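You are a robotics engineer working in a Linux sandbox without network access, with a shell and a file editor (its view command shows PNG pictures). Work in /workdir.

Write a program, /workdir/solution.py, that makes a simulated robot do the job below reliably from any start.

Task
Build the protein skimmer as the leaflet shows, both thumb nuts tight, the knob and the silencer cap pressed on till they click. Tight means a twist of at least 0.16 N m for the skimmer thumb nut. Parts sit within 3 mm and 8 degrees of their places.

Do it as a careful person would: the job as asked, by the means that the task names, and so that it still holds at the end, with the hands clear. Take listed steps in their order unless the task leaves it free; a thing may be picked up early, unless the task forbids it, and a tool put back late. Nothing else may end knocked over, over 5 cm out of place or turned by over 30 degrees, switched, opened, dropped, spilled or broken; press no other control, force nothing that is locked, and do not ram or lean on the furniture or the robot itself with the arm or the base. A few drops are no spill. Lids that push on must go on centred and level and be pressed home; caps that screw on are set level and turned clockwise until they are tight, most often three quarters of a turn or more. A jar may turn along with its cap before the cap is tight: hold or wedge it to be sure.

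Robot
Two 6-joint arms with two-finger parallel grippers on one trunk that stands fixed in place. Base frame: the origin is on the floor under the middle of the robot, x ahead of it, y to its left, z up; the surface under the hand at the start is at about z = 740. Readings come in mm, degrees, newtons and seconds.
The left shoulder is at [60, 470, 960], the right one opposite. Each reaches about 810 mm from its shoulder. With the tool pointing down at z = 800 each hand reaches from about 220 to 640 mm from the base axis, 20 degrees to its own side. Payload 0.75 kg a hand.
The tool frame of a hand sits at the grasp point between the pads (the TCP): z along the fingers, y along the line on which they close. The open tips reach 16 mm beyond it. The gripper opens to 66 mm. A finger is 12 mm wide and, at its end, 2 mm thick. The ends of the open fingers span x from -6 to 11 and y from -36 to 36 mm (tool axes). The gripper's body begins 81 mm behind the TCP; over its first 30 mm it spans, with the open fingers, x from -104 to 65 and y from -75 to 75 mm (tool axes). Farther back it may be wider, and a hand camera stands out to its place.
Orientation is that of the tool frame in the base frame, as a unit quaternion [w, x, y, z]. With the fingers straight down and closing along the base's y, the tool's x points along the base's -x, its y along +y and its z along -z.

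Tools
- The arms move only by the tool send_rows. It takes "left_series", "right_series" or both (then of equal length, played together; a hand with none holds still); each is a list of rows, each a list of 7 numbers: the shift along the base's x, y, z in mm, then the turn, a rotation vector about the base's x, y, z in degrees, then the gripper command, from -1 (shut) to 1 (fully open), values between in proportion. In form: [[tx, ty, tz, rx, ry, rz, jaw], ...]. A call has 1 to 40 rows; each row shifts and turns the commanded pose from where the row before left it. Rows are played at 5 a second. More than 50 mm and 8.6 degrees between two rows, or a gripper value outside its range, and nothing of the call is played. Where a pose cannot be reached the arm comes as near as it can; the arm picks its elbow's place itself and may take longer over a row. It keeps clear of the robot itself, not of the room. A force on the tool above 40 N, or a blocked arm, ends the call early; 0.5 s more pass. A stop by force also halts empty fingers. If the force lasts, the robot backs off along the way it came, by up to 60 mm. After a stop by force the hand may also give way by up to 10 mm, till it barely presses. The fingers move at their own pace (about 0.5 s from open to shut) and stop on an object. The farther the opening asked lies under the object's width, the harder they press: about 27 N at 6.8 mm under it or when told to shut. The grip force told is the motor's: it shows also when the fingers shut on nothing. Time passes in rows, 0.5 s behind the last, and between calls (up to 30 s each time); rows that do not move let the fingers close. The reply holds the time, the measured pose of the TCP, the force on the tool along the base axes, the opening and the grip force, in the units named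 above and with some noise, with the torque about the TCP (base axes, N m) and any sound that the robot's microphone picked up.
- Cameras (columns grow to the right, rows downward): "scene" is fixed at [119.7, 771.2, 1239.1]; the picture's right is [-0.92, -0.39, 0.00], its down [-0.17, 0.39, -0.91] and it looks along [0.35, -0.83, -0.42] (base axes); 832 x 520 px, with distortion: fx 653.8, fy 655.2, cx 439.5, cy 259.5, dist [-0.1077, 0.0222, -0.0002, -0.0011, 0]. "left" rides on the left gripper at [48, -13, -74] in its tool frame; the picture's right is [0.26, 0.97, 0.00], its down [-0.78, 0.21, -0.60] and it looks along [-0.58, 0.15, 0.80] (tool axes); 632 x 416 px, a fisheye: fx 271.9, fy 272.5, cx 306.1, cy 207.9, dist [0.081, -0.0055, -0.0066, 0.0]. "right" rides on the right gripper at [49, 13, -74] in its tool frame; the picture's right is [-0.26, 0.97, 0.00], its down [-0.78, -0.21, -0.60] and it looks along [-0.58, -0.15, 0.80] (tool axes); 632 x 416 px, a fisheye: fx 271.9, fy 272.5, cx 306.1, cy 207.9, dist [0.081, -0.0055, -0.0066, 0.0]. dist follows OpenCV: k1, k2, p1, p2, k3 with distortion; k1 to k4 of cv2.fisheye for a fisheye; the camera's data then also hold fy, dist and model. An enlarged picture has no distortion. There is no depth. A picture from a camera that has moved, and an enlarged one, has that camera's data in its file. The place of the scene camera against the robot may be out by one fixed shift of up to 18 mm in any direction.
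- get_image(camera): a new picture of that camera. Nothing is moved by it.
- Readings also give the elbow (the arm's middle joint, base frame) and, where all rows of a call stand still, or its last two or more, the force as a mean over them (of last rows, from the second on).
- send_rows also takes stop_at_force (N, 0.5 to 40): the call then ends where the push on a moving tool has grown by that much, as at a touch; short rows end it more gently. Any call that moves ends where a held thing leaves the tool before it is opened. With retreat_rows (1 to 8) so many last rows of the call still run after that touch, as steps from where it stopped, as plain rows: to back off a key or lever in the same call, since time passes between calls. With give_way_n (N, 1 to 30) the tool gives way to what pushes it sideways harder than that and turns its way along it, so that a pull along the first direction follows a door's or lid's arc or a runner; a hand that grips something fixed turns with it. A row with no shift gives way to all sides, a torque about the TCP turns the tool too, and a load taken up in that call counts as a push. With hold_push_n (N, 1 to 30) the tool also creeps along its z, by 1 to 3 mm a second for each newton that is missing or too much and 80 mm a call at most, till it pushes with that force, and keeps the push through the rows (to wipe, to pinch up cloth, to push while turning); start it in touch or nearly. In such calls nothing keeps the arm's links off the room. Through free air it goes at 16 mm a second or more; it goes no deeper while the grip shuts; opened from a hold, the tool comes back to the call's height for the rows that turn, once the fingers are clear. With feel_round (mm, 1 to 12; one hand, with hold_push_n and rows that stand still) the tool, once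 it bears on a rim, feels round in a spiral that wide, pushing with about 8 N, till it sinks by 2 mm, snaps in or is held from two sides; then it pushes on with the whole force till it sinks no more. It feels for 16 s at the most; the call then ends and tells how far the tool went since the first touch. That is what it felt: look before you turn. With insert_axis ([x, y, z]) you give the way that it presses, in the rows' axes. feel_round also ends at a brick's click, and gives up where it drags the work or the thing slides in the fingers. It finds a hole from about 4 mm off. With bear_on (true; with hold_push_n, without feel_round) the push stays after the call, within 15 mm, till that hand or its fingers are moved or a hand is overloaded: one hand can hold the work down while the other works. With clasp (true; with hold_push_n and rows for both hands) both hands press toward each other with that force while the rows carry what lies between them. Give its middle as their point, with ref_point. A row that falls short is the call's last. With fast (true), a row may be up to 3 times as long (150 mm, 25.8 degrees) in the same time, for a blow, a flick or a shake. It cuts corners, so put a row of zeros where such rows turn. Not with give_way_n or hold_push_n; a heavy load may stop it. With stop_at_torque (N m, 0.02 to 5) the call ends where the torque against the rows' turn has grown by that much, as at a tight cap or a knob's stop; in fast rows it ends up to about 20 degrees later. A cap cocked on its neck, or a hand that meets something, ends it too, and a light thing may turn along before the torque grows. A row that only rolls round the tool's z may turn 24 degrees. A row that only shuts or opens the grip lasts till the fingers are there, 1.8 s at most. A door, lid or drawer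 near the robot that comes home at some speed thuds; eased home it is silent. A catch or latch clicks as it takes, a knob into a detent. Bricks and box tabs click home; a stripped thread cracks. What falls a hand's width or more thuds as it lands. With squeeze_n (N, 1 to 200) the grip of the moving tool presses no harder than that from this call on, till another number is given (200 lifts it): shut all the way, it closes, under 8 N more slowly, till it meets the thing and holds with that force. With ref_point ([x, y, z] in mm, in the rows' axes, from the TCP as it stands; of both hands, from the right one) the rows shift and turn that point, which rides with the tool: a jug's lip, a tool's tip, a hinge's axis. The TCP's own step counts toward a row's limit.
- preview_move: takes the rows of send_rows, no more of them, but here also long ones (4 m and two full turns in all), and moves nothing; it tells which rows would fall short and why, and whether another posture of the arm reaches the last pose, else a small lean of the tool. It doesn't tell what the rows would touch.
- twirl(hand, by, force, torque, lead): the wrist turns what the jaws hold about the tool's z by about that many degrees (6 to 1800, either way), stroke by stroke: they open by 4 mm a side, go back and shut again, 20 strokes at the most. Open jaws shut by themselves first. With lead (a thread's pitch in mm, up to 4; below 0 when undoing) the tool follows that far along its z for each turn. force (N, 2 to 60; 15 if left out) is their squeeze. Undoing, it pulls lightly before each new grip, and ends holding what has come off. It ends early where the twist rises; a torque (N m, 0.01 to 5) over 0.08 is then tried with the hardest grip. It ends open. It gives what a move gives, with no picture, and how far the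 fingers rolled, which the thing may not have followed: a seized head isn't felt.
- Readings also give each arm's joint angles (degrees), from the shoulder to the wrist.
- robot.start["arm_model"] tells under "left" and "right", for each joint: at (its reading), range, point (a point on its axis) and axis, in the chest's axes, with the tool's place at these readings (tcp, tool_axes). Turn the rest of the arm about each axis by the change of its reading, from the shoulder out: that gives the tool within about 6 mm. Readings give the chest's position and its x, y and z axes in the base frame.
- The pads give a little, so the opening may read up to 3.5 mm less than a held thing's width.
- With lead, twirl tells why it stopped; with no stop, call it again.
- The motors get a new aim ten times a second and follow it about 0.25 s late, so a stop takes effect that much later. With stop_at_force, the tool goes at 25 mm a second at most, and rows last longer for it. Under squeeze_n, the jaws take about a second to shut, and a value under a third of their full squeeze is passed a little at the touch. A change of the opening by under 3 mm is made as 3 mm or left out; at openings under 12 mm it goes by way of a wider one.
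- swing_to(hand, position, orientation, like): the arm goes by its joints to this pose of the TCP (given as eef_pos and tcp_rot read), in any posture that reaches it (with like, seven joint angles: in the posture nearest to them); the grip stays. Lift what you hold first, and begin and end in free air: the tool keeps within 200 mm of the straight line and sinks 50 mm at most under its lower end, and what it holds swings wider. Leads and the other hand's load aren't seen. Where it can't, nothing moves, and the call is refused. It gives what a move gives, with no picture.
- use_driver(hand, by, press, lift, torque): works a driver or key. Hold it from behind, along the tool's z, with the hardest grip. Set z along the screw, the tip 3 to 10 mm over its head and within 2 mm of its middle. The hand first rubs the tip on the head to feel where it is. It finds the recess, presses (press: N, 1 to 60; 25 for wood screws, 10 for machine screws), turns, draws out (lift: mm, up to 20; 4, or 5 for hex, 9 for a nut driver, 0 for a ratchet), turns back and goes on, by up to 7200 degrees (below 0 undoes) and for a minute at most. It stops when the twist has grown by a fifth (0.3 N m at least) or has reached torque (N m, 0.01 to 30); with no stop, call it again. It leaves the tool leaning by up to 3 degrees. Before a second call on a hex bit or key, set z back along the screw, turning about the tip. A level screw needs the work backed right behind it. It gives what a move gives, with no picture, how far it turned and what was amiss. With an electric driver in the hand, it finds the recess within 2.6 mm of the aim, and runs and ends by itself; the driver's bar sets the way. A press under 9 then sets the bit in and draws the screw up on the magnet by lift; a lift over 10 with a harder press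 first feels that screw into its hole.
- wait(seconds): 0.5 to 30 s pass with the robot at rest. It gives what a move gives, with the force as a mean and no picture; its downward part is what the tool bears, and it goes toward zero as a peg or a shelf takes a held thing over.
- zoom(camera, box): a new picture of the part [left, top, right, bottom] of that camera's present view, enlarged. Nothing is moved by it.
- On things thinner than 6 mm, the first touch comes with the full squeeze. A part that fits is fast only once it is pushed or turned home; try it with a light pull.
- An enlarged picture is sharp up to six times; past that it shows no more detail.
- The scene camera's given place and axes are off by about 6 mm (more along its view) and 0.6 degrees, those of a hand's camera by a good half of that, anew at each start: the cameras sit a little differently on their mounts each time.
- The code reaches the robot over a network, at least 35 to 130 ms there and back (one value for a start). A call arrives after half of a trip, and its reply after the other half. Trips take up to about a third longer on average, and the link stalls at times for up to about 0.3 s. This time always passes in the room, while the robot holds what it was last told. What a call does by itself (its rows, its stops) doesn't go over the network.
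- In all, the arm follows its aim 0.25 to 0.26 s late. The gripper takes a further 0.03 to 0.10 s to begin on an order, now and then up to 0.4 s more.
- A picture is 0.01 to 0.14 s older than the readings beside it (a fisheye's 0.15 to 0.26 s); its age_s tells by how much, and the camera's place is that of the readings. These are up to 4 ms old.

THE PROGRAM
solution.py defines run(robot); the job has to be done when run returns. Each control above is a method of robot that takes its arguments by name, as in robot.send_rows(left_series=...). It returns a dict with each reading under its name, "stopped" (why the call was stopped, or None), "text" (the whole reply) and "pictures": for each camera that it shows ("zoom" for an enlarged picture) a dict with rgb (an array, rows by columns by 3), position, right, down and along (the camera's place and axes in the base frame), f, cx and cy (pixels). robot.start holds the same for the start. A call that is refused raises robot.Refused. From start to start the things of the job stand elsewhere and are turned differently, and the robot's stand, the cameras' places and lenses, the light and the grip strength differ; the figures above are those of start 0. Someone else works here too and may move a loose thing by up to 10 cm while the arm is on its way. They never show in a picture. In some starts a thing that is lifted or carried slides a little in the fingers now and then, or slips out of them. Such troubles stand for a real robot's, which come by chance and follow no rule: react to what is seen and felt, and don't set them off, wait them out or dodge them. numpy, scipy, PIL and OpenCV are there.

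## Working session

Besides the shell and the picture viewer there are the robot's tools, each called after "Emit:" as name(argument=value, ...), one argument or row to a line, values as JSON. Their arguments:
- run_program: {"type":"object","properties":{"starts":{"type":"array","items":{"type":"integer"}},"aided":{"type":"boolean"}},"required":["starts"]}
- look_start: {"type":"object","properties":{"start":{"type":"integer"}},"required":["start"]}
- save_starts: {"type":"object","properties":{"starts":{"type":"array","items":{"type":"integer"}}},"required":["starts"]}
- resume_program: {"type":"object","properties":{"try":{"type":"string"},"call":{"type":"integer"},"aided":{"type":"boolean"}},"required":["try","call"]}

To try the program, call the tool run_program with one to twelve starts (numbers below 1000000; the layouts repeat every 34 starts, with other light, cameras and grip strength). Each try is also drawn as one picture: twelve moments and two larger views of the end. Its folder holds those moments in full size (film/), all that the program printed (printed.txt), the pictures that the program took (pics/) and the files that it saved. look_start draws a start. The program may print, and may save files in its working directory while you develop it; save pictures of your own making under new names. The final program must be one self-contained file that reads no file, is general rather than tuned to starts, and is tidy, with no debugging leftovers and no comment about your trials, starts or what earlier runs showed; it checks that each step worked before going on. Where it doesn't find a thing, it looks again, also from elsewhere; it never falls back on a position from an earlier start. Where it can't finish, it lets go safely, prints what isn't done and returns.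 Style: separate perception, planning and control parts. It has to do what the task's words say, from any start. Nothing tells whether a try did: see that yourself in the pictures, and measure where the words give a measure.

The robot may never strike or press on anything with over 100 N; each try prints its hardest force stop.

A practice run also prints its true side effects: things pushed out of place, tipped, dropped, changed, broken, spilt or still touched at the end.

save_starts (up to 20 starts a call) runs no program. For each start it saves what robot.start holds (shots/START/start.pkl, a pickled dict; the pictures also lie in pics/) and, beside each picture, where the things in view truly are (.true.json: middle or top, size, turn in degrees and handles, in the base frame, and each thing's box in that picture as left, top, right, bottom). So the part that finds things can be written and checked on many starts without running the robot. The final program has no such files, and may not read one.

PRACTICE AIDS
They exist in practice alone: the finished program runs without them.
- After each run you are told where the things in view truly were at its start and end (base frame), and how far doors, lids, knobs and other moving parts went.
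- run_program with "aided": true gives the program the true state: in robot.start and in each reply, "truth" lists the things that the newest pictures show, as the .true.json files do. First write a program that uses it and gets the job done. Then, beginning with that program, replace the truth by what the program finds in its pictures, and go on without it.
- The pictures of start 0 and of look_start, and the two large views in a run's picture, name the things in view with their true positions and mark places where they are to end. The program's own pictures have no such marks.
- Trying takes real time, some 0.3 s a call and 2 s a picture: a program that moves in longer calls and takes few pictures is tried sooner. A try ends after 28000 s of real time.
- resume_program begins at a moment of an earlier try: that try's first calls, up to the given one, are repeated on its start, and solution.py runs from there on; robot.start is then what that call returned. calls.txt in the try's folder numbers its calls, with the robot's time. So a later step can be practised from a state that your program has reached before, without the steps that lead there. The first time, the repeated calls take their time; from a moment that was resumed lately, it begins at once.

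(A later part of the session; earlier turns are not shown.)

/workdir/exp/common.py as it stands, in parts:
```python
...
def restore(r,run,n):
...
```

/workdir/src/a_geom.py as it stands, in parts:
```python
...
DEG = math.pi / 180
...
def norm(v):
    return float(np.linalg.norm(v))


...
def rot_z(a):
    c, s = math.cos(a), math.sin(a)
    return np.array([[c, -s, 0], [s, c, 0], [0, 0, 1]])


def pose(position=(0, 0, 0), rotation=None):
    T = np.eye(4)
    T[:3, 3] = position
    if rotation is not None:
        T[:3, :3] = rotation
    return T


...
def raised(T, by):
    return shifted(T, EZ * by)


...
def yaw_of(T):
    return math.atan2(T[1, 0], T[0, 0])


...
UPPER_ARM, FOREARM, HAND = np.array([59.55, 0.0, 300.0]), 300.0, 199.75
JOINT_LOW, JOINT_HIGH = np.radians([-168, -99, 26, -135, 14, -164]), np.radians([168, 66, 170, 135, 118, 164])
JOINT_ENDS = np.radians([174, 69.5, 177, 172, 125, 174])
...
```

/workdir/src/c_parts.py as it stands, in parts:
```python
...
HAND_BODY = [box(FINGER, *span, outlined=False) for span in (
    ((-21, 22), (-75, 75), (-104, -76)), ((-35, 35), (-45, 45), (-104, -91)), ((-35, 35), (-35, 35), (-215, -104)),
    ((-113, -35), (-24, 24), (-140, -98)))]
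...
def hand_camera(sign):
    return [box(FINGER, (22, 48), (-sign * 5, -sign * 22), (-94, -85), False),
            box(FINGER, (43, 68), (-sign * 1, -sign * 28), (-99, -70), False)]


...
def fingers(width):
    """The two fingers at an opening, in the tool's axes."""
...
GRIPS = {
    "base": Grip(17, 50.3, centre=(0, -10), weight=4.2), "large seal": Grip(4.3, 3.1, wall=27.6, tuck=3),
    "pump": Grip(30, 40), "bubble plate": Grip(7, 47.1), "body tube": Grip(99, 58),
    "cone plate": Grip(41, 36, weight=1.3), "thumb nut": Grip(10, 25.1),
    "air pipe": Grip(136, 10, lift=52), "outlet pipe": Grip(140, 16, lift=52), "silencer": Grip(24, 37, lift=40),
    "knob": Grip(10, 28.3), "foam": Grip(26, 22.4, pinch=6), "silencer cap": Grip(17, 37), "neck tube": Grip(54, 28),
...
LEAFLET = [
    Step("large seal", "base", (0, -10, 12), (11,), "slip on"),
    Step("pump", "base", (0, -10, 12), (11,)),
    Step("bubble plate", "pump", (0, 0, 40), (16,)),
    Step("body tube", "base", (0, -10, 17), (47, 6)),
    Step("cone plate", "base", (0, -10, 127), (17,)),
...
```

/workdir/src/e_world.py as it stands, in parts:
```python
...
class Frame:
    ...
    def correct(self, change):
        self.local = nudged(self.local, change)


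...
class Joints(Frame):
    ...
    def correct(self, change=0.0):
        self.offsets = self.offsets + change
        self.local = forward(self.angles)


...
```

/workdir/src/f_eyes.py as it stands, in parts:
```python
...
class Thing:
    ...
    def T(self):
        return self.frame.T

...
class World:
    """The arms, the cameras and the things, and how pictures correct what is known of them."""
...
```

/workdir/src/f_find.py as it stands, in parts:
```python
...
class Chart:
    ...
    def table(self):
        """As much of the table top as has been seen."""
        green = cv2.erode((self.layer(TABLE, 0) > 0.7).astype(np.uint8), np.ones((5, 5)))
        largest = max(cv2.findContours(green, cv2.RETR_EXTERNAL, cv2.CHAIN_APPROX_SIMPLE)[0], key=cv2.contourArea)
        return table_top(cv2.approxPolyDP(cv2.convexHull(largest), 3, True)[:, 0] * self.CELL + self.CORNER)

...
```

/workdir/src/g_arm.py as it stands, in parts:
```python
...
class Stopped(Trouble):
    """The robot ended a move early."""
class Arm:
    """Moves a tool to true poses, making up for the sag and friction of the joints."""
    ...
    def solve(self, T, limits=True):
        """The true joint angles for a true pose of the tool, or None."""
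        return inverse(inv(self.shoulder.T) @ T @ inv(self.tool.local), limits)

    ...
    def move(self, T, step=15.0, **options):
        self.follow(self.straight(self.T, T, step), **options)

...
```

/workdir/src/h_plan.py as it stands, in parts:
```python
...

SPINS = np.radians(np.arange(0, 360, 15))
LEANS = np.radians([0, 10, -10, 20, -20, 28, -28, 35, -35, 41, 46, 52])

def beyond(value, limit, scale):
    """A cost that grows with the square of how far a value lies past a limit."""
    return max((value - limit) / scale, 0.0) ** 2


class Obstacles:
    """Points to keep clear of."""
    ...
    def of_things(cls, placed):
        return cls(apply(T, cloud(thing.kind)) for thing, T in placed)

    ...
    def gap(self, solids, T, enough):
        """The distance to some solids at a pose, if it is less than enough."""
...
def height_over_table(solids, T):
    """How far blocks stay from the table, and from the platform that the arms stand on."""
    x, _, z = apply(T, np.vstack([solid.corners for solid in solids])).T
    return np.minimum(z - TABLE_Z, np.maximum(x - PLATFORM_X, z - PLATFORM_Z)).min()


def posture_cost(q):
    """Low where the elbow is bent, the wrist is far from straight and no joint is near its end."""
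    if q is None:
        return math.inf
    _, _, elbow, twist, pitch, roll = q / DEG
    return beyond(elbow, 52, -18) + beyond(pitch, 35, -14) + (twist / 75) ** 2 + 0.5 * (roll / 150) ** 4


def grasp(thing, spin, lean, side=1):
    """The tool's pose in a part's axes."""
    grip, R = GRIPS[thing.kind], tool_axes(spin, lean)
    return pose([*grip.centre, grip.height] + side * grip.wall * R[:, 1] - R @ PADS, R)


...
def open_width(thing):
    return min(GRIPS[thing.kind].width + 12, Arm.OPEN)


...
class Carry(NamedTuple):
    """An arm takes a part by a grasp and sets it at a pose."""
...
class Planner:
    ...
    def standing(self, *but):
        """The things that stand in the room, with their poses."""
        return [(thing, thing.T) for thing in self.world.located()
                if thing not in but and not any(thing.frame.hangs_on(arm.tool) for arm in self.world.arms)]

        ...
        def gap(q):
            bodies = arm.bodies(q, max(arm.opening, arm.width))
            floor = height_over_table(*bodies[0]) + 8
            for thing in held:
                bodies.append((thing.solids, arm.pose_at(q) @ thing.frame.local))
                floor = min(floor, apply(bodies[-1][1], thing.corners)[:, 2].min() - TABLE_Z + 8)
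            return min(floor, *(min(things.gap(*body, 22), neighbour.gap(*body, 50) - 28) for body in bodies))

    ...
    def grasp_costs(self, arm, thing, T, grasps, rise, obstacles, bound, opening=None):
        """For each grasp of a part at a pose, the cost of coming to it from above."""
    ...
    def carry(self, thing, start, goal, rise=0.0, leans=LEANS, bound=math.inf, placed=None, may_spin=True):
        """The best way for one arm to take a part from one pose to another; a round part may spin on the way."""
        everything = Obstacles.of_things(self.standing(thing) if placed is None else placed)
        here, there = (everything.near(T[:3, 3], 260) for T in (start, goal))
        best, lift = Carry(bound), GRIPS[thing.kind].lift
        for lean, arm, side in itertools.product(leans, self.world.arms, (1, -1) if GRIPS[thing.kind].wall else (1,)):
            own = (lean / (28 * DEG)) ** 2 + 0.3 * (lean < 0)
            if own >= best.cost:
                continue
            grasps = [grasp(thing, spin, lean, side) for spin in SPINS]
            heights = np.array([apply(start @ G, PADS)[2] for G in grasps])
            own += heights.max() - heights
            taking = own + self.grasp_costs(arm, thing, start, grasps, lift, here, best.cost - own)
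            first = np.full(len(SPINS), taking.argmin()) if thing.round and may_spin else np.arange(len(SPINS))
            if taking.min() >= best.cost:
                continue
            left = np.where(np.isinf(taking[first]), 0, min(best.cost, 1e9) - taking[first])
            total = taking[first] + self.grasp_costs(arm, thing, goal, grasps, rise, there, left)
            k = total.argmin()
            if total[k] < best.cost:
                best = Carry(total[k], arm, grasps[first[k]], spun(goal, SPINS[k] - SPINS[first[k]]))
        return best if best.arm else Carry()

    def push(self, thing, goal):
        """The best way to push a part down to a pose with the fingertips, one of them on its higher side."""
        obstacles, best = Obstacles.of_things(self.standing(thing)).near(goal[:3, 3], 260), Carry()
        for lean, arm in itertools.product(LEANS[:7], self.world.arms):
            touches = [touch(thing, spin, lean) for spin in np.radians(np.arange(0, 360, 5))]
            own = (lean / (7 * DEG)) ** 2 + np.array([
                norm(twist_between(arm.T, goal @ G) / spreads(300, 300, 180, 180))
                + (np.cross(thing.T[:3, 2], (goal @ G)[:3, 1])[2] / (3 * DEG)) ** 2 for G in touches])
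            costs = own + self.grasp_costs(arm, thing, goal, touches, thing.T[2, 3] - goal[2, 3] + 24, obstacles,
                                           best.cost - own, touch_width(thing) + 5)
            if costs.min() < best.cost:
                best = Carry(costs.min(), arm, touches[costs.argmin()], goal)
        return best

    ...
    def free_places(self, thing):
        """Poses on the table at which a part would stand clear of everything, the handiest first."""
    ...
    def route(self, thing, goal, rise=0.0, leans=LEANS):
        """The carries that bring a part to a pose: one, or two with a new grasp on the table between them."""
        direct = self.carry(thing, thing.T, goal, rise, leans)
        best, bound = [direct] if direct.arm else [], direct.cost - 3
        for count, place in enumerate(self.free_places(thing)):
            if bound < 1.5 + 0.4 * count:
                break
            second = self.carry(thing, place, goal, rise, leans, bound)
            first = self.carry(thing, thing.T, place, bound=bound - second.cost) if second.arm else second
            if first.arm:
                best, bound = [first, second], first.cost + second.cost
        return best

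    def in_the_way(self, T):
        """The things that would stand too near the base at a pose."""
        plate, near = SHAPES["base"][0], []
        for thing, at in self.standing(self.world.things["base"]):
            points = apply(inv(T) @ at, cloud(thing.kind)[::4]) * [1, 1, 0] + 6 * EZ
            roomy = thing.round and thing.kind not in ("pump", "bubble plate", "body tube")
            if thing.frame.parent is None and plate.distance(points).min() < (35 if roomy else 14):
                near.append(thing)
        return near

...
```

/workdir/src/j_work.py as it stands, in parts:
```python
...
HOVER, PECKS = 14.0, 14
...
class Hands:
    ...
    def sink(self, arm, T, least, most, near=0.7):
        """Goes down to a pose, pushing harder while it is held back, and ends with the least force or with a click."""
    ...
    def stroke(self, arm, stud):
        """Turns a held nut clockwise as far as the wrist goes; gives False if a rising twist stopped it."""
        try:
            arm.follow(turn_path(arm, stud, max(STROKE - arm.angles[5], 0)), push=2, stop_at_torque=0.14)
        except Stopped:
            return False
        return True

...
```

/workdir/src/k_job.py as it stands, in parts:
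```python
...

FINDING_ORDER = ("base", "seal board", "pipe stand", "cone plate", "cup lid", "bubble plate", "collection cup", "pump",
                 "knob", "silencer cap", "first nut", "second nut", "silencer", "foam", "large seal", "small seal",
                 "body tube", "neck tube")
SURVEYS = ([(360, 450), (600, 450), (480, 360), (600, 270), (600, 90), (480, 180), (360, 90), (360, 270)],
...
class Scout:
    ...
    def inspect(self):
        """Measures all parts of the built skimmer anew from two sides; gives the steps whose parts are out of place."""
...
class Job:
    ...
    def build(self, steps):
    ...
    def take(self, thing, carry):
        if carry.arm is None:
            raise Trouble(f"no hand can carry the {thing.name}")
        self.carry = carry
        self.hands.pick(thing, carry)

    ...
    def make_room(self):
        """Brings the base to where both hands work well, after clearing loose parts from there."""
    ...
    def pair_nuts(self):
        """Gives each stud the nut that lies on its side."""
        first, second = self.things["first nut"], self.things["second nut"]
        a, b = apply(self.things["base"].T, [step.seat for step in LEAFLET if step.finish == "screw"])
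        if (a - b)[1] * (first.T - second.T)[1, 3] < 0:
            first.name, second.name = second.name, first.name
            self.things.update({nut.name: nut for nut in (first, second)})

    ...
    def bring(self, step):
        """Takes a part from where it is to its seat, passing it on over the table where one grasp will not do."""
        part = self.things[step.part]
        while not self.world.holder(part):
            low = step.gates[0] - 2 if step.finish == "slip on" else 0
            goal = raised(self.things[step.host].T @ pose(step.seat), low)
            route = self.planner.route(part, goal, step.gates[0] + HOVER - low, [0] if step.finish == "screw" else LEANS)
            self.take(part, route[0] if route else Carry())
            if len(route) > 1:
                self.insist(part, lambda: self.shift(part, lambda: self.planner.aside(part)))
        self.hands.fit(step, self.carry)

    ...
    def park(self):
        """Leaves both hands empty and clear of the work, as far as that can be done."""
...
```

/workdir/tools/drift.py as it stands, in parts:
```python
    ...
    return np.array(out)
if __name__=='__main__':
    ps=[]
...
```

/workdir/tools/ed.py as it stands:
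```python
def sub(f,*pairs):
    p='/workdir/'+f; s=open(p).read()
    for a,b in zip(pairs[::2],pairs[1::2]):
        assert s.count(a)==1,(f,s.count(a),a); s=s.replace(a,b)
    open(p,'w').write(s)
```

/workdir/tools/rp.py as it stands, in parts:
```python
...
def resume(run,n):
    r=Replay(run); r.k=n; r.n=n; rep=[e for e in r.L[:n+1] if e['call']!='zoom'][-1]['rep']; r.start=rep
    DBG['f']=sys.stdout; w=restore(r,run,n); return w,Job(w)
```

```bash
cd /workdir
cat tools/rp.py tools/dry.py; cat /tmp/t.py; cat exp/common.py; ls shots | tr '\n' ' '
```

```text
"""replay from a checkpoint offline: from rp import *; w,J=resume(run,n)"""
from lib import *
def resume(run,n):
    r=Replay(run); r.k=n; r.n=n; rep=[e for e in r.L[:n+1] if e['call']!='zoom'][-1]['rep']; r.start=rep
    DBG['f']=sys.stdout; w=restore(r,run,n); return w,Job(w)
from lib import *
from layouts import layout
class Fake:
    def __init__(s,k): s.start=pickle.load(open(f'/workdir/shots/{k}/start.pkl','rb'))
def lean_of(G): return round(math.degrees(math.atan2(-G[2,0],-G[2,2])))
def go(k):
    r=Fake(k); w=World(r); cheat(w,dict(truth=list(layout(k).values()))); P=Planner(w); S=w.things; t0=time.time()
    def tele(a,q): a.joints.read=q; a.joints.correct()
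    for a in w.arms: tele(a,home_posture(a))
    for n,p in(('knob',(450,-300)),('silencer cap',(450,300))):
        if not S[n].located: S[n].frame.local=pose([*p,740]); S[n].frame.local=next(P.free_places(S[n])); S[n].located=True
    W=P.work_place(); out=[]
    if W is None: print(k,'NO PLACE'); return
    P.reserved=[(S['base'],W)]; near=P.in_the_way(W)
    print(k,'place',W[:2,3],round(yaw_of(W)/DEG),'from',S['base'].T[:2,3],round(yaw_of(S['base'].T)/DEG),[t.name for t in near],'%.0fs'%(time.time()-t0))
    def do(t,c,rise):
        a=c.arm; T=t.T@c.grasp; s=''
        q=a.solve(raised(T,approach_height(t,t.T,T)))
        if P.way(a,q) is None: s+='!W1'; print(t.name,a.angles/DEG,q/DEG,a.T[:3,3],a.pose_at(q)[:3,3],w.other(a).T[:3,3])
        tele(a,a.solve(T)); w.estimate.attach(t.frame,a.tool); tele(a,a.solve(raised(T,GRIPS[t.kind].lift)));a.opening=a.width=GRIPS[t.kind].width
        T=c.goal@c.grasp
        if P.way(a,a.solve(raised(T,rise))) is None: s+='!W2'
        tele(a,a.solve(T)); w.estimate.attach(t.frame,None); tele(a,a.solve(raised(T,approach_height(t,t.T,T))))
        out.append('%s:%s%d/%.1f%s'%(t.name.replace('silencer ','')[:4],a.side[0].upper(),lean_of(c.grasp),c.cost,s))
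    for t in near:
        c=P.aside(t); do(t,c,25); tele(c.arm,home_posture(c.arm))
    if not np.allclose(W,S['base'].T):
        c=P.carry(S['base'],S['base'].T,W); do(S['base'],c,25)
    out.append('|')
    for st in LEAFLET:
        t=S[st.part]; goal=S[st.host].T@pose(st.seat); rise=st.gates[0]+14
        if st.finish=='slip on': seat=goal; goal=raised(goal,st.gates[0]-2); rise=16
        cs=P.route(t,goal,rise,[0] if st.finish=='screw' else LEANS)
        if not cs: out.append(t.name+' FAIL'); t.frame.local=goal; continue
        if len(cs)>1: tele(w.other(cs[0].arm),home_posture(w.other(cs[0].arm))); do(t,cs[0],25); out.append('>'); cs=[P.carry(t,t.T,goal,rise,[0] if st.finish=='screw' else LEANS)]
        c=cs[0]; a=c.arm; o=w.other(a); T=c.goal@c.grasp; qs=[a.solve(T),a.solve(raised(T,rise)),a.solve(t.T@c.grasp)]
        v=P.viewpoints(o,goal[:3,3]+EZ*(rise-14),qs,hidden_by=[])
        if v:
            if P.way(o,v[0]) is None: out.append('!WV')
            tele(o,v[0])
        else: out.append('!V'); tele(o,home_posture(o))
        do(t,c,rise)
        if st.finish=='slip on': t.frame.local=seat
    print('   ',' '.join(out),'%.0fs'%(time.time()-t0),flush=True)
for k in sys.argv[1:]: go(int(k))
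import sys; sys.path.insert(0,'/workdir/tools')
from rp import *
import re
for run,name in (('035_start44','first nut'),('035_start45','second nut'),('035_start52','first nut')):
    n=[int(l.split()[0]) for l in open(f'/workdir/runs/{run}/dbg.txt') if 'CHECKPOINT' in l][-1]
    w,J=resume(run,n)
    if name=='first nut': J.pair_nuts()
    t=w.things[name]; step=[s for s in LEAFLET if s.part==name][0]; goal=w.things['base'].T@pose(step.seat)
    print(run,t.T[:3,3],t.T[:3,2],goal[:3,3])
    P=J.planner; c=P.aside(t); print('aside',c.cost)
    for k,place in zip(range(3),P.free_places(t)):
        print(place[:3,3],P.carry(t,place,goal,23,[0]).cost,P.carry(t,t.T,place).cost)

from types import SimpleNamespace
import pickle, time, os, traceback
np.set_printoptions(precision=2, suppress=True, linewidth=200)
U6=spreads(1,1,1,1)
DBG=dict(n=0,t=0,f=None,keep=True)
def log(*a):
    if DBG['f'] is None: DBG['f']=open('dbg.txt','w')
    print('%d %.0f|'%(DBG['n'],DBG['t']),*a,file=DBG['f'],flush=True)
class Rec:
    def __init__(s, robot):
        s.r=robot; s.start=robot.start; s.Refused=robot.Refused; s.log=[]; s.n=0; s.tag=None
        s.log.append(dict(n=0,call='start',kw={},rep=dict(robot.start),tag=None))
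    def __getattr__(s,name):
        if name.startswith('__'): raise AttributeError(name)
        f=getattr(s.r,name)
        def g(**kw):
            s.n+=1
            r=f(**kw); DBG['n']=s.n; DBG['t']=r.get('time',DBG['t']); rep=dict(r)
            rep['pictures']={c:{k:(v if k!='rgb' else cv2.imencode('.jpg',v,[1,95,7,0x111111])[1]) for k,v in p.items()} for c,p in r.get('pictures',{}).items()}
            odd=[l for l in r['text'].split('\n') if not l.startswith(('time','left_','right_','chest','truth','Picture','picture','stops so far')) and 'joints allow' not in l]
            if odd and name!='zoom': log('   TEXT',name,' / '.join(odd)[:500])
            s.log.append(dict(n=s.n,call=name,kw=kw,rep=rep,tag=s.tag)); return r
        return g
    def save(s): pickle.dump(s.log,open('log.pkl','wb')); pickle.dump(FITS,open('fits.pkl','wb'))
def draw(pic,solids,T,others=(),im=None,text=None,up=1):
    if im is None: im=cv2.resize(np.ascontiguousarray(pic.rgb[...,::-1]),None,fx=up,fy=up,interpolation=cv2.INTER_CUBIC)
    o=Outline(pic,solids,T,list(others),1.0,700)
    for p,c in zip(pic.project(apply(T,o.points)),o.contour):
        cv2.circle(im,tuple(int(v) for v in np.round(((p+.5)*up-.5)*16)),14,(255,0,255) if c else (0,255,255),-1,16,4)
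    if text: cv2.putText(im,text,(5,22),0,.7,(0,255,0),2)
    return im
FITS=[]
def watch():
    os.makedirs('fits',exist_ok=True); plain=World.fit
    def fit(w,camera,picture,solids,frame):
        f=plain(w,camera,picture,solids,frame); name=([t.name for t in w.things.values() if t.frame is frame]+['fingers'])[0]
        d=both_parts(camera.frame.T[:3,:3])@twist_between(f.guess,f.T)/U6
        log('   fit',camera.name,name,'q%.2f n%d'%(f.quality,f.count),d.round(1))
        K={id(v):k for k,v in SHAPES.items()}
        FITS.append(dict(n=DBG['n'],cam=camera.name,name=name,T=f.T,G=f.guess,cov=f.covariance,C=camera.frame.T,q=f.quality,table=picture.table,others=[(K.get(id(s)) or [(b.material,b.corners) for b in s],T) for s,T,_ in f.others if s is not ARM_LINK]))
        picture.im=draw(picture,solids,f.T,[o[:2] for o in f.others],getattr(picture,'im',None)); picture.k=getattr(picture,'k',0)+1
        cv2.putText(picture.im,'%d %s %.2f'%(DBG['n'],name,f.quality),(5,24*picture.k),0,.8,(0,255,0),2)
        cv2.imwrite('fits/%04d.jpg'%DBG['n'],picture.im); return f
    World.fit=fit; follow=Arm.follow
    def fol(a,path,**k):
        before=[a.angles,*path][-2]; follow(a,path,**k); a.robot.log[-1].update(side=a.side,want=path[-1]-a.joints.offsets,d=path[-1]-before,aim=a.last_aim,got=a.joints.read,rows=len(path))
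    Arm.follow=fol
real_run=run
def run(robot):
    rec=Rec(robot); watch()
    try: main(rec)
    except BaseException: log(traceback.format_exc()); raise SystemExit(1)
    finally: rec.save()
NAMES={'skimmer base':'base','skimmer pump':'pump','air silencer':'silencer','silencer foam':'foam','skimmer thumb nut':'first nut','skimmer thumb nut2':'second nut'}
def truth(r):
    d={}
    for t in r['truth']:
        n=t['name']
        while n in d: n+='2'
        d[n]=t
    return d
def cheat(w,start):
    tr={NAMES.get(n,n):t for n,t in truth(start).items()}; T={}
    for n,t in tr.items(): T[n]=pose([*t['centre'][:2],t['foot_top_z'][0]],rot_z(t['yaw']*DEG))
    T['cone plate']=T['cone plate']@pose([0,-13,0]); T['seal board']=T['large seal']@pose([40,0,-17]); T['pipe stand']=T['outlet pipe']@pose([25,0,-8])
    if abs(T['base'][0,3]-405)<3: T['knob']=pose([521,-364,740]); T['silencer cap']=pose([387,-469.5,740])
    w.table=table_top(lattice((215 if 'knob' in T else 253,800),(-560,560)))
    for n in T:
        t=w.things[n]; t.located=True; w.estimate.put(t.frame,None,T[n],spreads(1 if n=='base' else 2,.1,.02,0 if t.round else 1))
def checkpoint(w,name):
    F=w.estimate.frames; r=w.arms[0].robot
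    pickle.dump(dict(start=r.start,P=w.estimate.P,frames=[(None if f.parent is None else F.index(f.parent),f.local) for f in F],table=w.table[0].corners[::2,:2],loc={n:(t.located,t.secured,F.index(t.frame)) for n,t in w.things.items()},
      arms=[(a.joints.read,a.joints.offsets,a.opening,a.extra_sag,a.last_aim,a.command) for a in w.arms],tables=[c.table for c in w.eyes.values()],n=r.n),open('ck_%d.pkl'%r.n,'wb')); log('CHECKPOINT',name)
def restore(r,run,n):
    d=pickle.load(open(f'/workdir/runs/{run}/ck_{n}.pkl','rb')); old(d); now=r.start; r.start=d['start']; w=World(r); F=w.estimate.frames; w.estimate.P=d['P']; w.table=table_top(d['table']) if 'table' in d else table_top(lattice((d['edge'],760),(-680,680))); r.n=DBG['n']=d['n']
    for f,(p,l) in zip(F,d['frames']): f.parent=None if p is None else F[p]; f.local=l
    for n,t in w.things.items(): t.located,t.secured,k=d['loc'][n]; t.frame=F[k]
    for a,v in zip(w.arms,d['arms']):
        a.joints.read,a.joints.offsets,a.opening,a.extra_sag,a.last_aim,a.command=v
        if now: a.take(now)
    for c,t in zip(w.eyes.values(),d['tables']): c.table=t
    return w
def old(d):
    if 'edge' in d:
        del d['frames'][6]; d['frames']=[(p if p is None or p<6 else p-1,l) for p,l in d['frames']]; k=np.r_[0:36,42:len(d['P'])]; d['P']=d['P'][np.ix_(k,k)]; del d['tables'][0]
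        d['loc']={n:(v,False,8+i) for i,(n,v) in enumerate(d['loc'].items())}
0 1 10 11 12 13 14 15 16 17 18 19 2 3 34 35 36 37 38 39 4 40 41 42 43 44 45 46 47 48 49 5 50 51 52 53 6 68 69 7 70 71 72 73 74 75 76 77 78 79 8 80 81 82 83 84 85 86 87 9 
```

```bash
cd /workdir && cat > /tmp/t.py <<'E'
import sys; sys.path.insert(0,'/workdir/tools')
from rp import *
import re
for run,name in (('035_start44','first nut'),('035_start45','second nut'),('035_start52','first nut')):
    n=[int(l.split()[0]) for l in open(f'/workdir/runs/{run}/dbg.txt') if 'CHECKPOINT' in l][-1]
    w,J=resume(run,n)
    if name=='first nut': J.pair_nuts()
    t=w.things[name]; step=[s for s in LEAFLET if s.part==name][0]; goal=w.things['base'].T@pose(step.seat)
    print(run,t.T[:3,3],t.T[:3,2],goal[:3,3],'base',w.things['base'].T[:3,3],yaw_of(w.things['base'].T)/DEG)
    P=J.planner
    for arm in w.arms:
        print(arm.side,'reach',norm(goal[:2,3]-arm.origin[:2]),[round(min(posture_cost(arm.solve(raised(goal,u)@grasp(t,s,0))) for s in SPINS),1) for u in (0,10,23,31,39)], arm.joints.offsets/DEG)
    print([ (round(l/DEG),arm.side,round(P.grasp_costs(arm,t,t.T,[grasp(t,s,l) for s in SPINS],25,Obstacles.of_things(P.standing(t)),np.full(24,1e9)).min(),1)) for l in LEANS[7:] for arm in w.arms])
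    print([l for l in open(f'/workdir/runs/{run}/dbg.txt') if '| place' in l])
E
python3 /tmp/t.py
```

```text
035_start44 [643.3  -52.68 740.  ] [0. 0. 1.] [326.43  46.01 874.98] base [337.58 -19.8  739.98] -88.98814410960965
left reach 500.74970991842355 [np.float64(0.0), np.float64(0.0), np.float64(0.0), np.float64(0.0), np.float64(0.0)] [ 0.06  0.04 -0.18 -2.39 -1.72 -1.  ]
right reach 580.7359252822303 [np.float64(1.1), np.float64(1.4), np.float64(1.9), np.float64(2.4), inf] [-0.21 -0.13  0.2  -1.04  1.47 -0.19]
[(35, 'left', np.float64(inf)), (35, 'right', np.float64(inf)), (-35, 'left', np.float64(inf)), (-35, 'right', np.float64(inf)), (41, 'left', np.float64(inf)), (41, 'right', np.float64(inf)), (46, 'left', np.float64(inf)), (46, 'right', np.float64(1.3)), (52, 'left', np.float64(inf)), (52, 'right', np.float64(1.3))]
['85 107| place [335. -20.] -90 from [488.85 -50.87] -87\n']
035_start45 [667.65 -87.53 740.  ] [0. 0. 1.] [ 319.47 -102.39  875.02] base [330.3  -36.55 740.  ] -90.73202240562722
left reach 628.4563102136965 [inf, inf, inf, inf, inf] [ 0.41  0.38 -0.08  0.7   0.53 -0.74]
right reach 449.95260293053747 [np.float64(0.0), np.float64(0.0), np.float64(0.0), np.float64(0.0), np.float64(0.0)] [ 0.49  0.16 -0.3   0.47 -2.81 -1.05]
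[(35, 'left', np.float64(inf)), (35, 'right', np.float64(inf)), (-35, 'left', np.float64(inf)), (-35, 'right', np.float64(inf)), (41, 'left', np.float64(inf)), (41, 'right', np.float64(inf)), (46, 'left', np.float64(inf)), (46, 'right', np.float64(inf)), (52, 'left', np.float64(inf)), (52, 'right', np.float64(inf))]
['85 114| place [335. -40.] -90 from [412.84 -46.05] 90\n']
035_start52 [ 303.28 -227.07  740.  ] [0. 0. 1.] [328.67  64.   875.03] base [339.41  -1.9  740.03] -89.37178979480166
left reach 486.8478119539316 [np.float64(0.0), np.float64(0.0), np.float64(0.0), np.float64(0.0), np.float64(0.0)] [-0.28  0.36 -0.43  0.18 -2.41  1.41]
right reach 597.7751116095554 [inf, inf, inf, inf, inf] [-0.43  0.16  0.02  0.45 -0.26 -1.  ]
[(35, 'left', np.float64(inf)), (35, 'right', np.float64(0.6)), (-35, 'left', np.float64(inf)), (-35, 'right', np.float64(0.2)), (41, 'left', np.float64(inf)), (41, 'right', np.float64(0.7)), (46, 'left', np.float64(inf)), (46, 'right', np.float64(1.7)), (52, 'left', np.float64(inf)), (52, 'right', np.float64(inf))]
['85 109| place [335.   0.] -90 from [501.52  40.2 ] -89\n']
```

```bash
cd /workdir && cat > tools/dry.py <<'E'
"""dry run of the whole Job with ideal arms and eyes: dry.py [m|sN] K..  (m = mirrored, sN = shuffled with seed N)"""
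from lib import *
import lib, io, contextlib
G=vars(lib)
def surveyed(k):
    for d in sorted(glob.glob('/workdir/runs/*_start*'))[::-1]:
        if int(d.split('start')[1])%34==k and os.path.exists(d+'/dbg.txt'):
            for l in open(d+'/dbg.txt'):
                if 'CHECKPOINT surveyed' in l and os.path.exists(d+'/ck_%s.pkl'%l.split()[0]): return d.split('/')[-1],int(l.split()[0])
class Fake:
    start=None; n=0
    class Refused(Exception): pass
def follow(a,path,push=0.0,**k):
    for q in path:
        if np.any(np.abs(q)>JOINT_ENDS+1e-6): OUT.append('!END')
    a.push=push
    if len(path): a.joints.read=path[-1]-a.joints.offsets; a.joints.correct()
    if push>=25: a.clicks+=1
    a.torque=np.array([0,0,0.3*(push==3)])
    if 'stop_at_torque' in k: raise Stopped('torque')
def grip(a,o): a.opening=a.width=o
def close_on(h,a,t): a.opening=0; a.width=GRIPS[t.kind].width
Arm.follow=follow; Arm.grip=grip; Hands.close_on=close_on; Arm.anchor=lambda a:None
World.look=lambda w,c,*t,**k:list(t)
def recover(J,*a): raise RuntimeError('recover')
Job.recover=recover
OUT=[]
def log(*a):
    a=[str(x) for x in a]
    if a[0]=='pick': OUT.append('%s:%s%s/%s'%(a[1].replace('silencer ','')[:4],a[2][0].upper(),a[3].split()[1],a[3].split()[3]))
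    elif a[0]=='push' and a[3]!='lean 0' and a[3]!='lean -0': OUT.append('(%s)'%a[3][5:])
    elif a[0] in('TROUBLE','place','  in fit:'): OUT.append(' '.join(a[:3]))
G['log']=log; G['checkpoint']=lambda *a:None
watch0=Hands.watch
def watch(h,*a):
    c=watch0(h,*a)
    if len(c)<2: OUT.append('!V')
    return c
Hands.watch=watch
def world(k,mode):
    r=Fake(); w=restore(r,*surveyed(k)); S=w.things; rng=np.random.default_rng([k,int(mode[1:] or 0)])
    for a in w.arms: a.joints.correct()
    free=[t for t in S.values() if t.frame.parent is None]
    if mode[0]=='m' or mode[0]=='s' and rng.uniform()<.5:
        for t in free: t.frame.local=pose(t.T[:3,3]*[1,-1,1],rot_z(-yaw_of(t.T)+math.pi*(t.kind in('base','cone plate'))))
    if mode[0]=='s':
        for names in(('first nut','second nut','knob','foam','neck tube'),('pump','silencer','silencer cap'),('bubble plate','body tube','collection cup','cup lid')):
            for n,T in zip(names,rng.permutation([S[n].T for n in names])): S[n].frame.local=T
    return w
def go(k,mode):
    OUT.clear(); w=world(k,mode); J=Job(w); t0=time.time(); ok='ok'
    try:
        with contextlib.redirect_stdout(io.StringIO()):
            J.make_room(); J.build(LEAFLET); J.scout.inspect(); J.park()
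    except (RuntimeError,Trouble) as e: ok='FAIL %s'%e
    print(k,mode,ok,'%.0fs'%(time.time()-t0),' '.join(o for o in OUT if os.environ.get('V') or ':' not in o or float(o.split('/')[-1])>8 or sum(p[:4]==o[:4] for p in OUT)>1),flush=True)
if __name__=='__main__':
    mode='p'
    for k in sys.argv[1:]:
        if k.isdigit(): go(int(k),mode)
        else: mode=k
E
cat tools/lib.py | head -12; V=1 python3 tools/dry.py 0 10 2>&1 | tail -20
```

```text
import sys,glob,os
sys.path.insert(0,'/workdir/tools')
for _f in sorted(glob.glob('/workdir/src/*.py'))+['/workdir/exp/common.py']:
    exec(compile(open(_f).read(),_f,'exec'))
from plot import panel,grid
def load(run): return pickle.load(open(f'/workdir/runs/{run}/log.pkl','rb'))
def rgb(d): return dict(d,rgb=cv2.imdecode(d['rgb'],1)) if d['rgb'].ndim<3 else d
def sheet(ims,cols,size=None,out='/tmp/m.png'):
    w=size or max(i.shape[1] for i in ims)
    ims=[cv2.resize(i,(w,int(i.shape[0]*w/i.shape[1])),interpolation=cv2.INTER_AREA) for i in ims]
    h=max(i.shape[0] for i in ims)
    grid([np.pad(i,((0,h-i.shape[0]),(0,0),(0,0))) for i in ims],cols,out)
0 p FAIL the large seal could not be put in its place 6s place [335. -60.] -90 bubb:R0/0.0 base:R28/1.7 larg:L0/2.3
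10 p FAIL the large seal could not be put in its place 7s place [335. -20.] -90 pump:L20/0.9 cap:L0/0.0 base:R28/1.5 larg:L0/2.0
```

```bash
cd /workdir; python3 - <<'E'
import sys; sys.path.insert(0,'/workdir/tools')
from ed import sub
sub('tools/dry.py',"Arm.follow=follow;","""def sink(h,a,T,least,most,near=0.7): a.move(T,10,push=least); a.push=0
Hands.sink=sink; Arm.follow=follow;""")
E
(V=1 python3 tools/dry.py 0 10 2>&1 | tail -20) & V=1 python3 tools/dry.py 11 18 2>&1 | tail; wait
```

```text
0 p FAIL the first nut could not be put in its place 11s place [335. -60.] -90 bubb:R0/0.0 base:R28/1.7 larg:L0/2.3 pump:L10/1.1 bubb:R0/0.1 body:L10/0.3 cone:L20/0.6 firs:L20/0.9 firs:L0/0.1
10 p FAIL recover 10s place [335. -20.] -90 pump:L20/0.9 cap:L0/0.0 base:R28/1.5 larg:L0/2.0 pump:L0/0.4 bubb:L0/0.1 body:L10/0.1 cone:L10/0.1 TROUBLE no hand can carry the first nut
11 p FAIL the first nut could not be put in its place 9s place [335. -40.] -90 neck:R0/0.0 base:R28/1.7 larg:L0/2.0 pump:L0/0.6 bubb:L35/3.4 body:L10/0.1 cone:L10/0.2 firs:L0/0.1
18 p FAIL recover 16s place [335.   0.] -90 pump:L0/0.0 seco:R0/0.0 base:L28/1.5 larg:L0/2.0 pump:L0/0.4 bubb:L0/0.1 body:L0/0.0 cone:L0/0.1 TROUBLE no hand can carry the first nut
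```

```bash
cd /workdir && python3 - <<'E'
import sys; sys.path.insert(0,'/workdir/tools')
from ed import sub
sub('tools/dry.py',"watch0=Hands.watch","""screw0=Hands.screw
def screw(h,step): h.world.things[step.part].frame.local=pose(step.seat); screw0(h,step)
Hands.screw=screw
watch0=Hands.watch""")
E
(python3 tools/dry.py 0 1 2 3 4 5 6 7 8 9 > /tmp/d1.txt 2>&1) & python3 tools/dry.py 10 11 12 13 14 15 16 17 18 19 > /tmp/d2.txt 2>&1; wait; cat /tmp/d1.txt /tmp/d2.txt | cut -c1-220
```

```text
0 p ok 21s place [335. -60.] -90 bubb:R0/0.0 bubb:R0/0.1 firs:L20/0.9 firs:L0/0.1
1 p ok 20s place [320.   0.] 90 foam:R0/0.0 firs:R-10/0.5 firs:R0/1.4 foam:R0/0.6 (10)
2 p ok 20s place [350.  20.] -120 cap:R0/0.0 firs:L41/3.2 firs:L0/0.1 cap:R20/1.4
3 p ok 16s place [305.   0.] 90 (10)
4 p ok 18s place [320.   0.] 90 foam:R20/0.6 neck:R0/0.0 firs:L35/2.9 firs:R0/0.3 foam:R0/0.6 neck:R10/0.1 (10)
5 p ok 19s place [335.   0.] -90 body:L0/0.0 cup :R0/0.0 seco:R10/0.1 body:L0/0.0 seco:R0/0.1 cup :R10/0.2 (10)
6 p ok 19s place [335.   0.] -90 seco:L0/0.0 seco:L35/3.9 seco:R0/0.8 (10)
7 p ok 25s place [335.   0.] -90 bubb:L0/0.0 seco:R0/0.0 bubb:L0/0.1 firs:R35/4.4 firs:L0/0.9 seco:R0/0.1 (10)
8 p ok 18s place [320.   0.] 90 body:R20/0.6 sile:R0/0.0 cup :R0/0.0 body:R0/0.0 firs:R35/3.0 firs:R0/0.1 seco:L35/2.2 seco:L0/0.1 sile:R0/0.0 cup :R10/0.3 (10)
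9 p ok 15s place [335. -80.] -90 firs:R0/0.0 firs:L0/0.1
10 p FAIL recover 9s place [335. -20.] -90 pump:L20/0.9 pump:L0/0.4 TROUBLE no hand can carry the first nut
11 p FAIL recover 8s place [335. -40.] -90 TROUBLE no hand can carry the second nut
12 p ok 17s place [365.   0.] -120 foam:R0/0.0 firs:R0/0.0 firs:L0/2.8 foam:R20/2.0 (10) (10) (10)
13 p ok 27s place [335.  20.] -90 body:R10/0.1 firs:R0/0.0 body:R10/0.1 firs:R41/7.9 firs:L0/0.2
14 p ok 21s place [365.   0.] -60 knob:R0/0.0 cap:L0/0.0 firs:L28/1.4 firs:L0/0.1 knob:R10/0.3 (10) cap:L0/0.3 (10) (10)
15 p ok 21s place [335. -80.] -90 foam:R0/0.0 neck:L10/0.6 firs:R28/1.6 firs:R0/0.1 seco:R20/0.7 seco:R0/0.1 foam:R0/0.7 neck:L20/1.0
16 p ok 16s place [335.   0.] -90 body:L0/0.0 knob:R0/0.0 body:L0/0.0 seco:R20/0.7 seco:R0/0.1 knob:R0/0.1 (10)
17 p ok 19s place [335. -80.] -90 cap:R0/0.0 seco:L20/0.9 seco:R10/0.6 seco:R0/0.1 cap:R0/0.4
18 p FAIL recover 16s place [335.   0.] -90 pump:L0/0.0 pump:L0/0.4 TROUBLE no hand can carry the first nut
19 p ok 23s place [335.   0.] -90 cup :R0/0.0 seco:L0/0.1 seco:R0/0.1 cup :R10/0.3 (10)
```

```bash
cd /workdir && cat > /tmp/t.py <<'E'
import sys; sys.path.insert(0,'/workdir/tools')
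from rp import *
run,name='035_start45','second nut'
n=[int(l.split()[0]) for l in open(f'/workdir/runs/{run}/dbg.txt') if 'CHECKPOINT' in l][-1]
w,J=resume(run,n); t=w.things[name]; P=J.planner
for o,T in P.standing(t):
    if norm((T-t.T)[:2,3])<260: print(o.name,T[:3,3].round())
for arm in w.arms:
  for lean in (28,35,41,46,52,58,64):
    row=[]
    for s in SPINS:
        G=grasp(t,s,lean*DEG); tool=t.T@G; c=posture_cost(arm.solve(tool))
        if c<1e9:
            hand, tips = HAND_BODY + hand_camera(arm.sign), fingers(open_width(t))
            gaps=[(round(min(Obstacles.of_things([(o,T)]).gap(b,raised(tool,4),30) for b in (hand,tips))),o.name) for o,T in P.standing(t)]
            row.append('%d:c%.1f h%.0f/%.0f %s'%(s/DEG,c,height_over_table(tips,tool),height_over_table(hand,tool),min(gaps)))
    print(arm.side,lean,row)
print(HAND,JOINT_LOW/DEG,JOINT_HIGH/DEG,JOINT_ENDS/DEG)
E
python3 /tmp/t.py | cut -c1-420; sed -n 116,175p src/a_geom.py
```

```text
pipe stand [ 554. -215.  740.]
air pipe [ 555. -240.  748.]
outlet pipe [ 553. -190.  748.]
silencer [ 644. -254.  740.]
cup lid [556. -69. 740.]
left 28 []
left 35 []
left 41 []
left 46 []
left 52 []
left 58 []
left 64 []
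right 28 []
right 35 []
right 41 []
right 46 ["29:c1.6 h5/22 (-12, 'outlet pipe')", "45:c1.0 h5/22 (-27, 'outlet pipe')"]
right 52 ["14:c1.7 h5/11 (3, 'cup lid')", "45:c2.6 h5/11 (-34, 'outlet pipe')"]
right 58 ["14:c2.8 h5/-0 (-4, 'cup lid')", "45:c4.0 h5/-0 (-34, 'outlet pipe')"]
right 64 ["14:c3.3 h5/-11 (-10, 'cup lid')", "45:c4.4 h5/-11 (-34, 'outlet pipe')"]
199.75 [-168.  -99.   26. -135.   14. -164.] [168.  66. 170. 135. 118. 164.] [174.   69.5 177.  172.  125.  174. ]
def tool_axes(azimuth, lean=0.0, roll=0.0):
    """The fingers point down, leaning toward the azimuth; with no roll the hand's camera is underneath."""
    return rot_z(azimuth) @ rot_y(math.pi - lean) @ rot_z(roll)


# An arm's joints are waist, shoulder, elbow, forearm roll, wrist pitch and wrist roll; its origin is the shoulder.
UPPER_ARM, FOREARM, HAND = np.array([59.55, 0.0, 300.0]), 300.0, 199.75
JOINT_LOW, JOINT_HIGH = np.radians([-168, -99, 26, -135, 14, -164]), np.radians([168, 66, 170, 135, 118, 164])
JOINT_ENDS = np.radians([174, 69.5, 177, 172, 125, 174])


def chain(q):
    """Points on the joints' axes, the axes, and the tool's pose."""
    R1 = rot_z(q[0])
    elbow = R1 @ rot_y(q[1]) @ UPPER_ARM
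    R3 = R1 @ rot_y(q[1] + q[2])
    wrist = elbow + R3[:, 2] * FOREARM
    R4 = R3 @ rot_z(q[3])
    R6 = R4 @ rot_y(q[4]) @ rot_z(q[5])
    points = np.array([np.zeros(3), np.zeros(3), elbow, wrist, wrist, wrist])
    axes = np.array([EZ, R1[:, 1], R1[:, 1], R3[:, 2], R4[:, 1], R6[:, 2]])
    return points, axes, pose(wrist + R6[:, 2] * HAND, R6)


def forward(q):
    return chain(q)[2]


def jacobian(q):
    points, axes, T = chain(q)
    return np.vstack([np.cross(axes, T[:3, 3] - points).T, axes.T])


def inverse(T, limits=True):
    """Joint angles with the elbow up and the wrist bent downward, or None."""
    w = T[:3, 3] - T[:3, 2] * HAND
    out, span, upper = math.hypot(w[0], w[1]), norm(w), norm(UPPER_ARM)
    cosine = (span ** 2 - upper ** 2 - FOREARM ** 2) / (2 * upper * FOREARM)
    if abs(cosine) >= 1:
        return None
    bend, crank = math.acos(cosine), math.atan2(UPPER_ARM[0], UPPER_ARM[2])
    q0 = math.atan2(w[1], w[0])
    q1 = math.atan2(out, w[2]) - math.atan2(FOREARM * math.sin(bend), upper + FOREARM * cosine) - crank
    q2 = bend + crank
    W = (rot_z(q0) @ rot_y(q1 + q2)).T @ T[:3, :3]
    q = np.array([q0, q1, q2, math.atan2(W[1, 2], W[0, 2]), math.acos(min(1.0, max(-1.0, W[2, 2]))),
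                  math.atan2(W[2, 1], -W[2, 0])])
    if limits and (np.any(q < JOINT_LOW) or np.any(q > JOINT_HIGH)):
        return None
    return q


def weight_torques(q):
    """The torques of the arm's own weight at its joints, in N m."""
    points, axes, T = chain(q)
    hand = 0.8 * 100 * T[:3, 2]
    forearm = hand + 1.17 * (points[3] - points[2])
    arm = forearm + 2.09 * points[2]
    return 0.00981 * (np.cross([arm, arm, forearm, hand, hand, hand], -EZ) * axes).sum(1)
```

```bash
cd /workdir && grep -n 'SPINS' src/*.py | grep -v '^src/h_plan.py:7' | cut -c1-190; grep -h 'pick small seal\|pick large seal' runs/03[15]_*/dbg.txt runs/028*/dbg.txt | awk '{print $4,$8}' | sort | uniq -c
```

```text
src/h_plan.py:174:            grasps = [grasp(thing, spin, lean, side) for spin in SPINS]
src/h_plan.py:178:            first = np.full(len(SPINS), taking.argmin()) if thing.round and may_spin else np.arange(len(SPINS))
src/h_plan.py:185:                best = Carry(total[k], arm, grasps[first[k]], spun(goal, SPINS[k] - SPINS[first[k]]))
src/h_plan.py:238:        obstacles, grasps = Obstacles.of_things(self.standing()), [pose(rotation=rot_z(spin)) @ G for spin in SPINS]
src/h_plan.py:240:            costs = self.grasp_costs(arm, thing, place, grasps, 25, obstacles, np.full(len(SPINS), 8))
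src/h_plan.py:242:                return Carry(costs.min(), arm, G, spun(place, SPINS[costs.argmin()]))
src/h_plan.py:272:        poses = [pose([x, y, TABLE_Z], rot_z(yaw)) for x, y, yaw in lattice(range(290, 420, 15), range(-120, 121, 20), SPINS[::2])]
src/j_work.py:33:    return [spun(T, angle) for angle in SPINS[::3]]
src/k_job.py:145:                        for tilt, spins in ((22, SPINS[::4]), (46, SPINS[::2])) for spin in spins]
     26 large 0
      4 large 10
     16 small 0
      4 small 10
      5 small 20
```

```bash
cd /workdir && python3 - <<'E'
import sys; sys.path.insert(0,'/workdir/tools')
from ed import sub
sub('src/h_plan.py',
"SPINS = np.radians(np.arange(0, 360, 15))\nLEANS = np.radians([0, 10, -10, 20, -20, 28, -28, 35, -35, 41, 46, 52])",
"SPINS = np.radians(np.arange(0, 360, 5))\nLEANS = np.radians([0, 7, -10, 14, 21, -20, 28, -28, 34, -35, 39, 44, 48, 52])",
"own = (lean / (28 * DEG)) ** 2 + 0.3 * (lean < 0)","own = (lean / ((16 if GRIPS[thing.kind].wall else 28) * DEG)) ** 2 + 0.3 * (lean < 0)",
"itertools.product(LEANS[:7], self.world.arms)","itertools.product(LEANS[:8], self.world.arms)",
"for spin in np.radians(np.arange(0, 360, 5))]","for spin in SPINS]",
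"range(-120, 121, 20), SPINS[::2])","range(-120, 121, 20), SPINS[::6])",
'''        """The carries that bring a part to a pose: one, or two with a new grasp on the table between them."""
        direct = self.carry(thing, thing.T, goal, rise, leans)
        best, bound = [direct] if direct.arm else [], direct.cost - 3
''','''        """The next carry on a part's way to a pose, and whether it arrives; if not, it ends with a new grasp on the table."""
        best = direct = self.carry(thing, thing.T, goal, rise, leans)
        bound = direct.cost - 3
''',
'''                best, bound = [first, second], first.cost + second.cost
        return best
''','''                best, bound = first, first.cost + second.cost
        nearer = self.nearer(thing, goal, bound - 6)
        return (nearer, False) if nearer.arm else (best, best is direct)

    def nearer(self, thing, goal, bound):
        """A carry that brings a part toward the arm on whose side a pose lies."""
        arm, best = min(self.world.arms, key=lambda arm: norm(goal[:3, 3] - arm.origin)), Carry(bound)
        for place in self.free_places(thing) if bound > 0 else ():
            now, then = (norm((T[:3, 3] - arm.origin)[:2]) for T in (thing.T, place))
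            rest = beyond(then, 540, 80)
            if max(then, 540) < now - 40 and rest < best.cost:
                carry = self.carry(thing, thing.T, place, bound=best.cost - rest)
                best = carry._replace(cost=carry.cost + rest) if carry.arm else best
        return best
''')
sub('src/j_work.py',"SPINS[::3]","SPINS[::9]")
sub('src/k_job.py',"((22, SPINS[::4]), (46, SPINS[::2]))","((22, SPINS[::12]), (46, SPINS[::6]))",
'''            route = self.planner.route(part, goal, step.gates[0] + HOVER - low, [0] if step.finish == "screw" else LEANS)
            self.take(part, route[0] if route else Carry())
            if len(route) > 1:
''','''            leans = [0] if step.finish == "screw" else LEANS
            carry, arrives = self.planner.route(part, goal, step.gates[0] + HOVER - low, leans)
            self.take(part, carry)
            if not arrives:
''')
E
(python3 tools/dry.py 0 1 2 3 4 5 6 7 8 9 > /tmp/d1.txt 2>&1) & python3 tools/dry.py 10 11 12 13 14 15 16 17 18 19 > /tmp/d2.txt 2>&1; wait; cat /tmp/d1.txt /tmp/d2.txt | cut -c1-200
```

```text
0 p ok 28s place [320. -60.] -90 bubb:R0/0.0 bubb:R0/0.1 firs:L14/0.5 firs:L0/0.1
1 p ok 25s place [320.   0.] 90 foam:R0/0.0 firs:R-10/0.5 firs:R0/1.4 foam:R0/0.6 (7)
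2 p ok 21s place [320.   0.] -90 cap:L21/0.8 cup :R0/0.0 firs:L34/1.9 firs:L0/0.1 cap:L0/0.3 cup :R7/0.2 (7)
3 p ok 23s place [290.   0.] 90 (7)
4 p ok 32s place [320.   0.] 90 foam:R14/0.3 neck:R0/0.0 firs:L-35/2.9 firs:R0/0.3 foam:R0/0.6 neck:R7/0.1 (7)
5 p ok 31s place [335.   0.] -90 body:L0/0.0 cup :R0/0.0 seco:R7/0.1 body:L0/0.0 seco:R0/0.1 cup :R14/0.3 (7)
6 p ok 24s place [320.   0.] -90 seco:L0/0.0 seco:R48/7.1 seco:R0/0.1 (7)
7 p ok 42s place [335.   0.] -90 bubb:L0/0.0 seco:R0/0.0 bubb:L0/0.1 firs:R34/2.9 firs:L0/0.9 seco:R0/0.1 (7)
8 p ok 25s place [320.   0.] 90 body:R21/0.7 sile:R0/0.0 cup :R0/0.0 body:R0/0.0 firs:R34/2.3 firs:R0/0.1 seco:L34/2.1 seco:L0/0.1 sile:R0/0.0 cup :R14/0.3 (7)
9 p ok 19s place [335. -80.] -90 firs:R0/0.0 firs:L0/0.1
10 p ok 39s place [335. -20.] -90 pump:L21/0.9 cap:L0/0.0 pump:L7/0.2 firs:R44/4.3 firs:L14/0.3 firs:L0/0.1 cap:L7/0.4
11 p ok 25s place [335. -40.] -90 neck:R0/0.0 seco:R48/6.5 seco:R0/0.1 (7) neck:R0/0.0
12 p ok 25s place [365.   0.] -120 foam:R0/0.0 firs:R0/0.0 firs:L0/2.8 (7) foam:R21/2.0 (7) (7) (-10)
13 p ok 61s place [335.  20.] -90 body:R7/0.2 firs:R0/0.0 body:R7/0.1 firs:R39/7.2 firs:L0/0.2
14 p ok 30s place [365.   0.] -60 knob:R0/0.0 cap:L0/0.0 firs:L28/1.4 firs:L0/0.1 (7) knob:R7/0.4 (7) cap:L0/0.3 (7) (-10)
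15 p ok 25s place [350. -60.] 180 neck:L14/0.3 firs:R21/0.7 firs:R0/0.2 seco:R28/1.5 seco:R0/0.1 neck:L21/0.7
16 p ok 23s place [335.   0.] -90 body:L0/0.0 knob:R0/0.0 body:L0/0.0 seco:R14/0.3 seco:R0/0.1 knob:R0/0.1 (7)
17 p ok 29s place [335. -80.] -90 cap:L34/2.0 seco:L14/0.8 seco:R14/0.3 seco:R0/0.1 cap:L14/0.9
18 p ok 86s place [335.   0.] -90 pump:L0/0.0 seco:R0/0.0 pump:L7/0.2 firs:R14/2.6 firs:L21/1.4 firs:L0/0.1 seco:R0/0.1 (7)
19 p ok 29s place [335.   0.] -90 cup :R0/0.0 seco:L0/0.0 seco:R0/0.1 cup :R14/0.3 (7)
```

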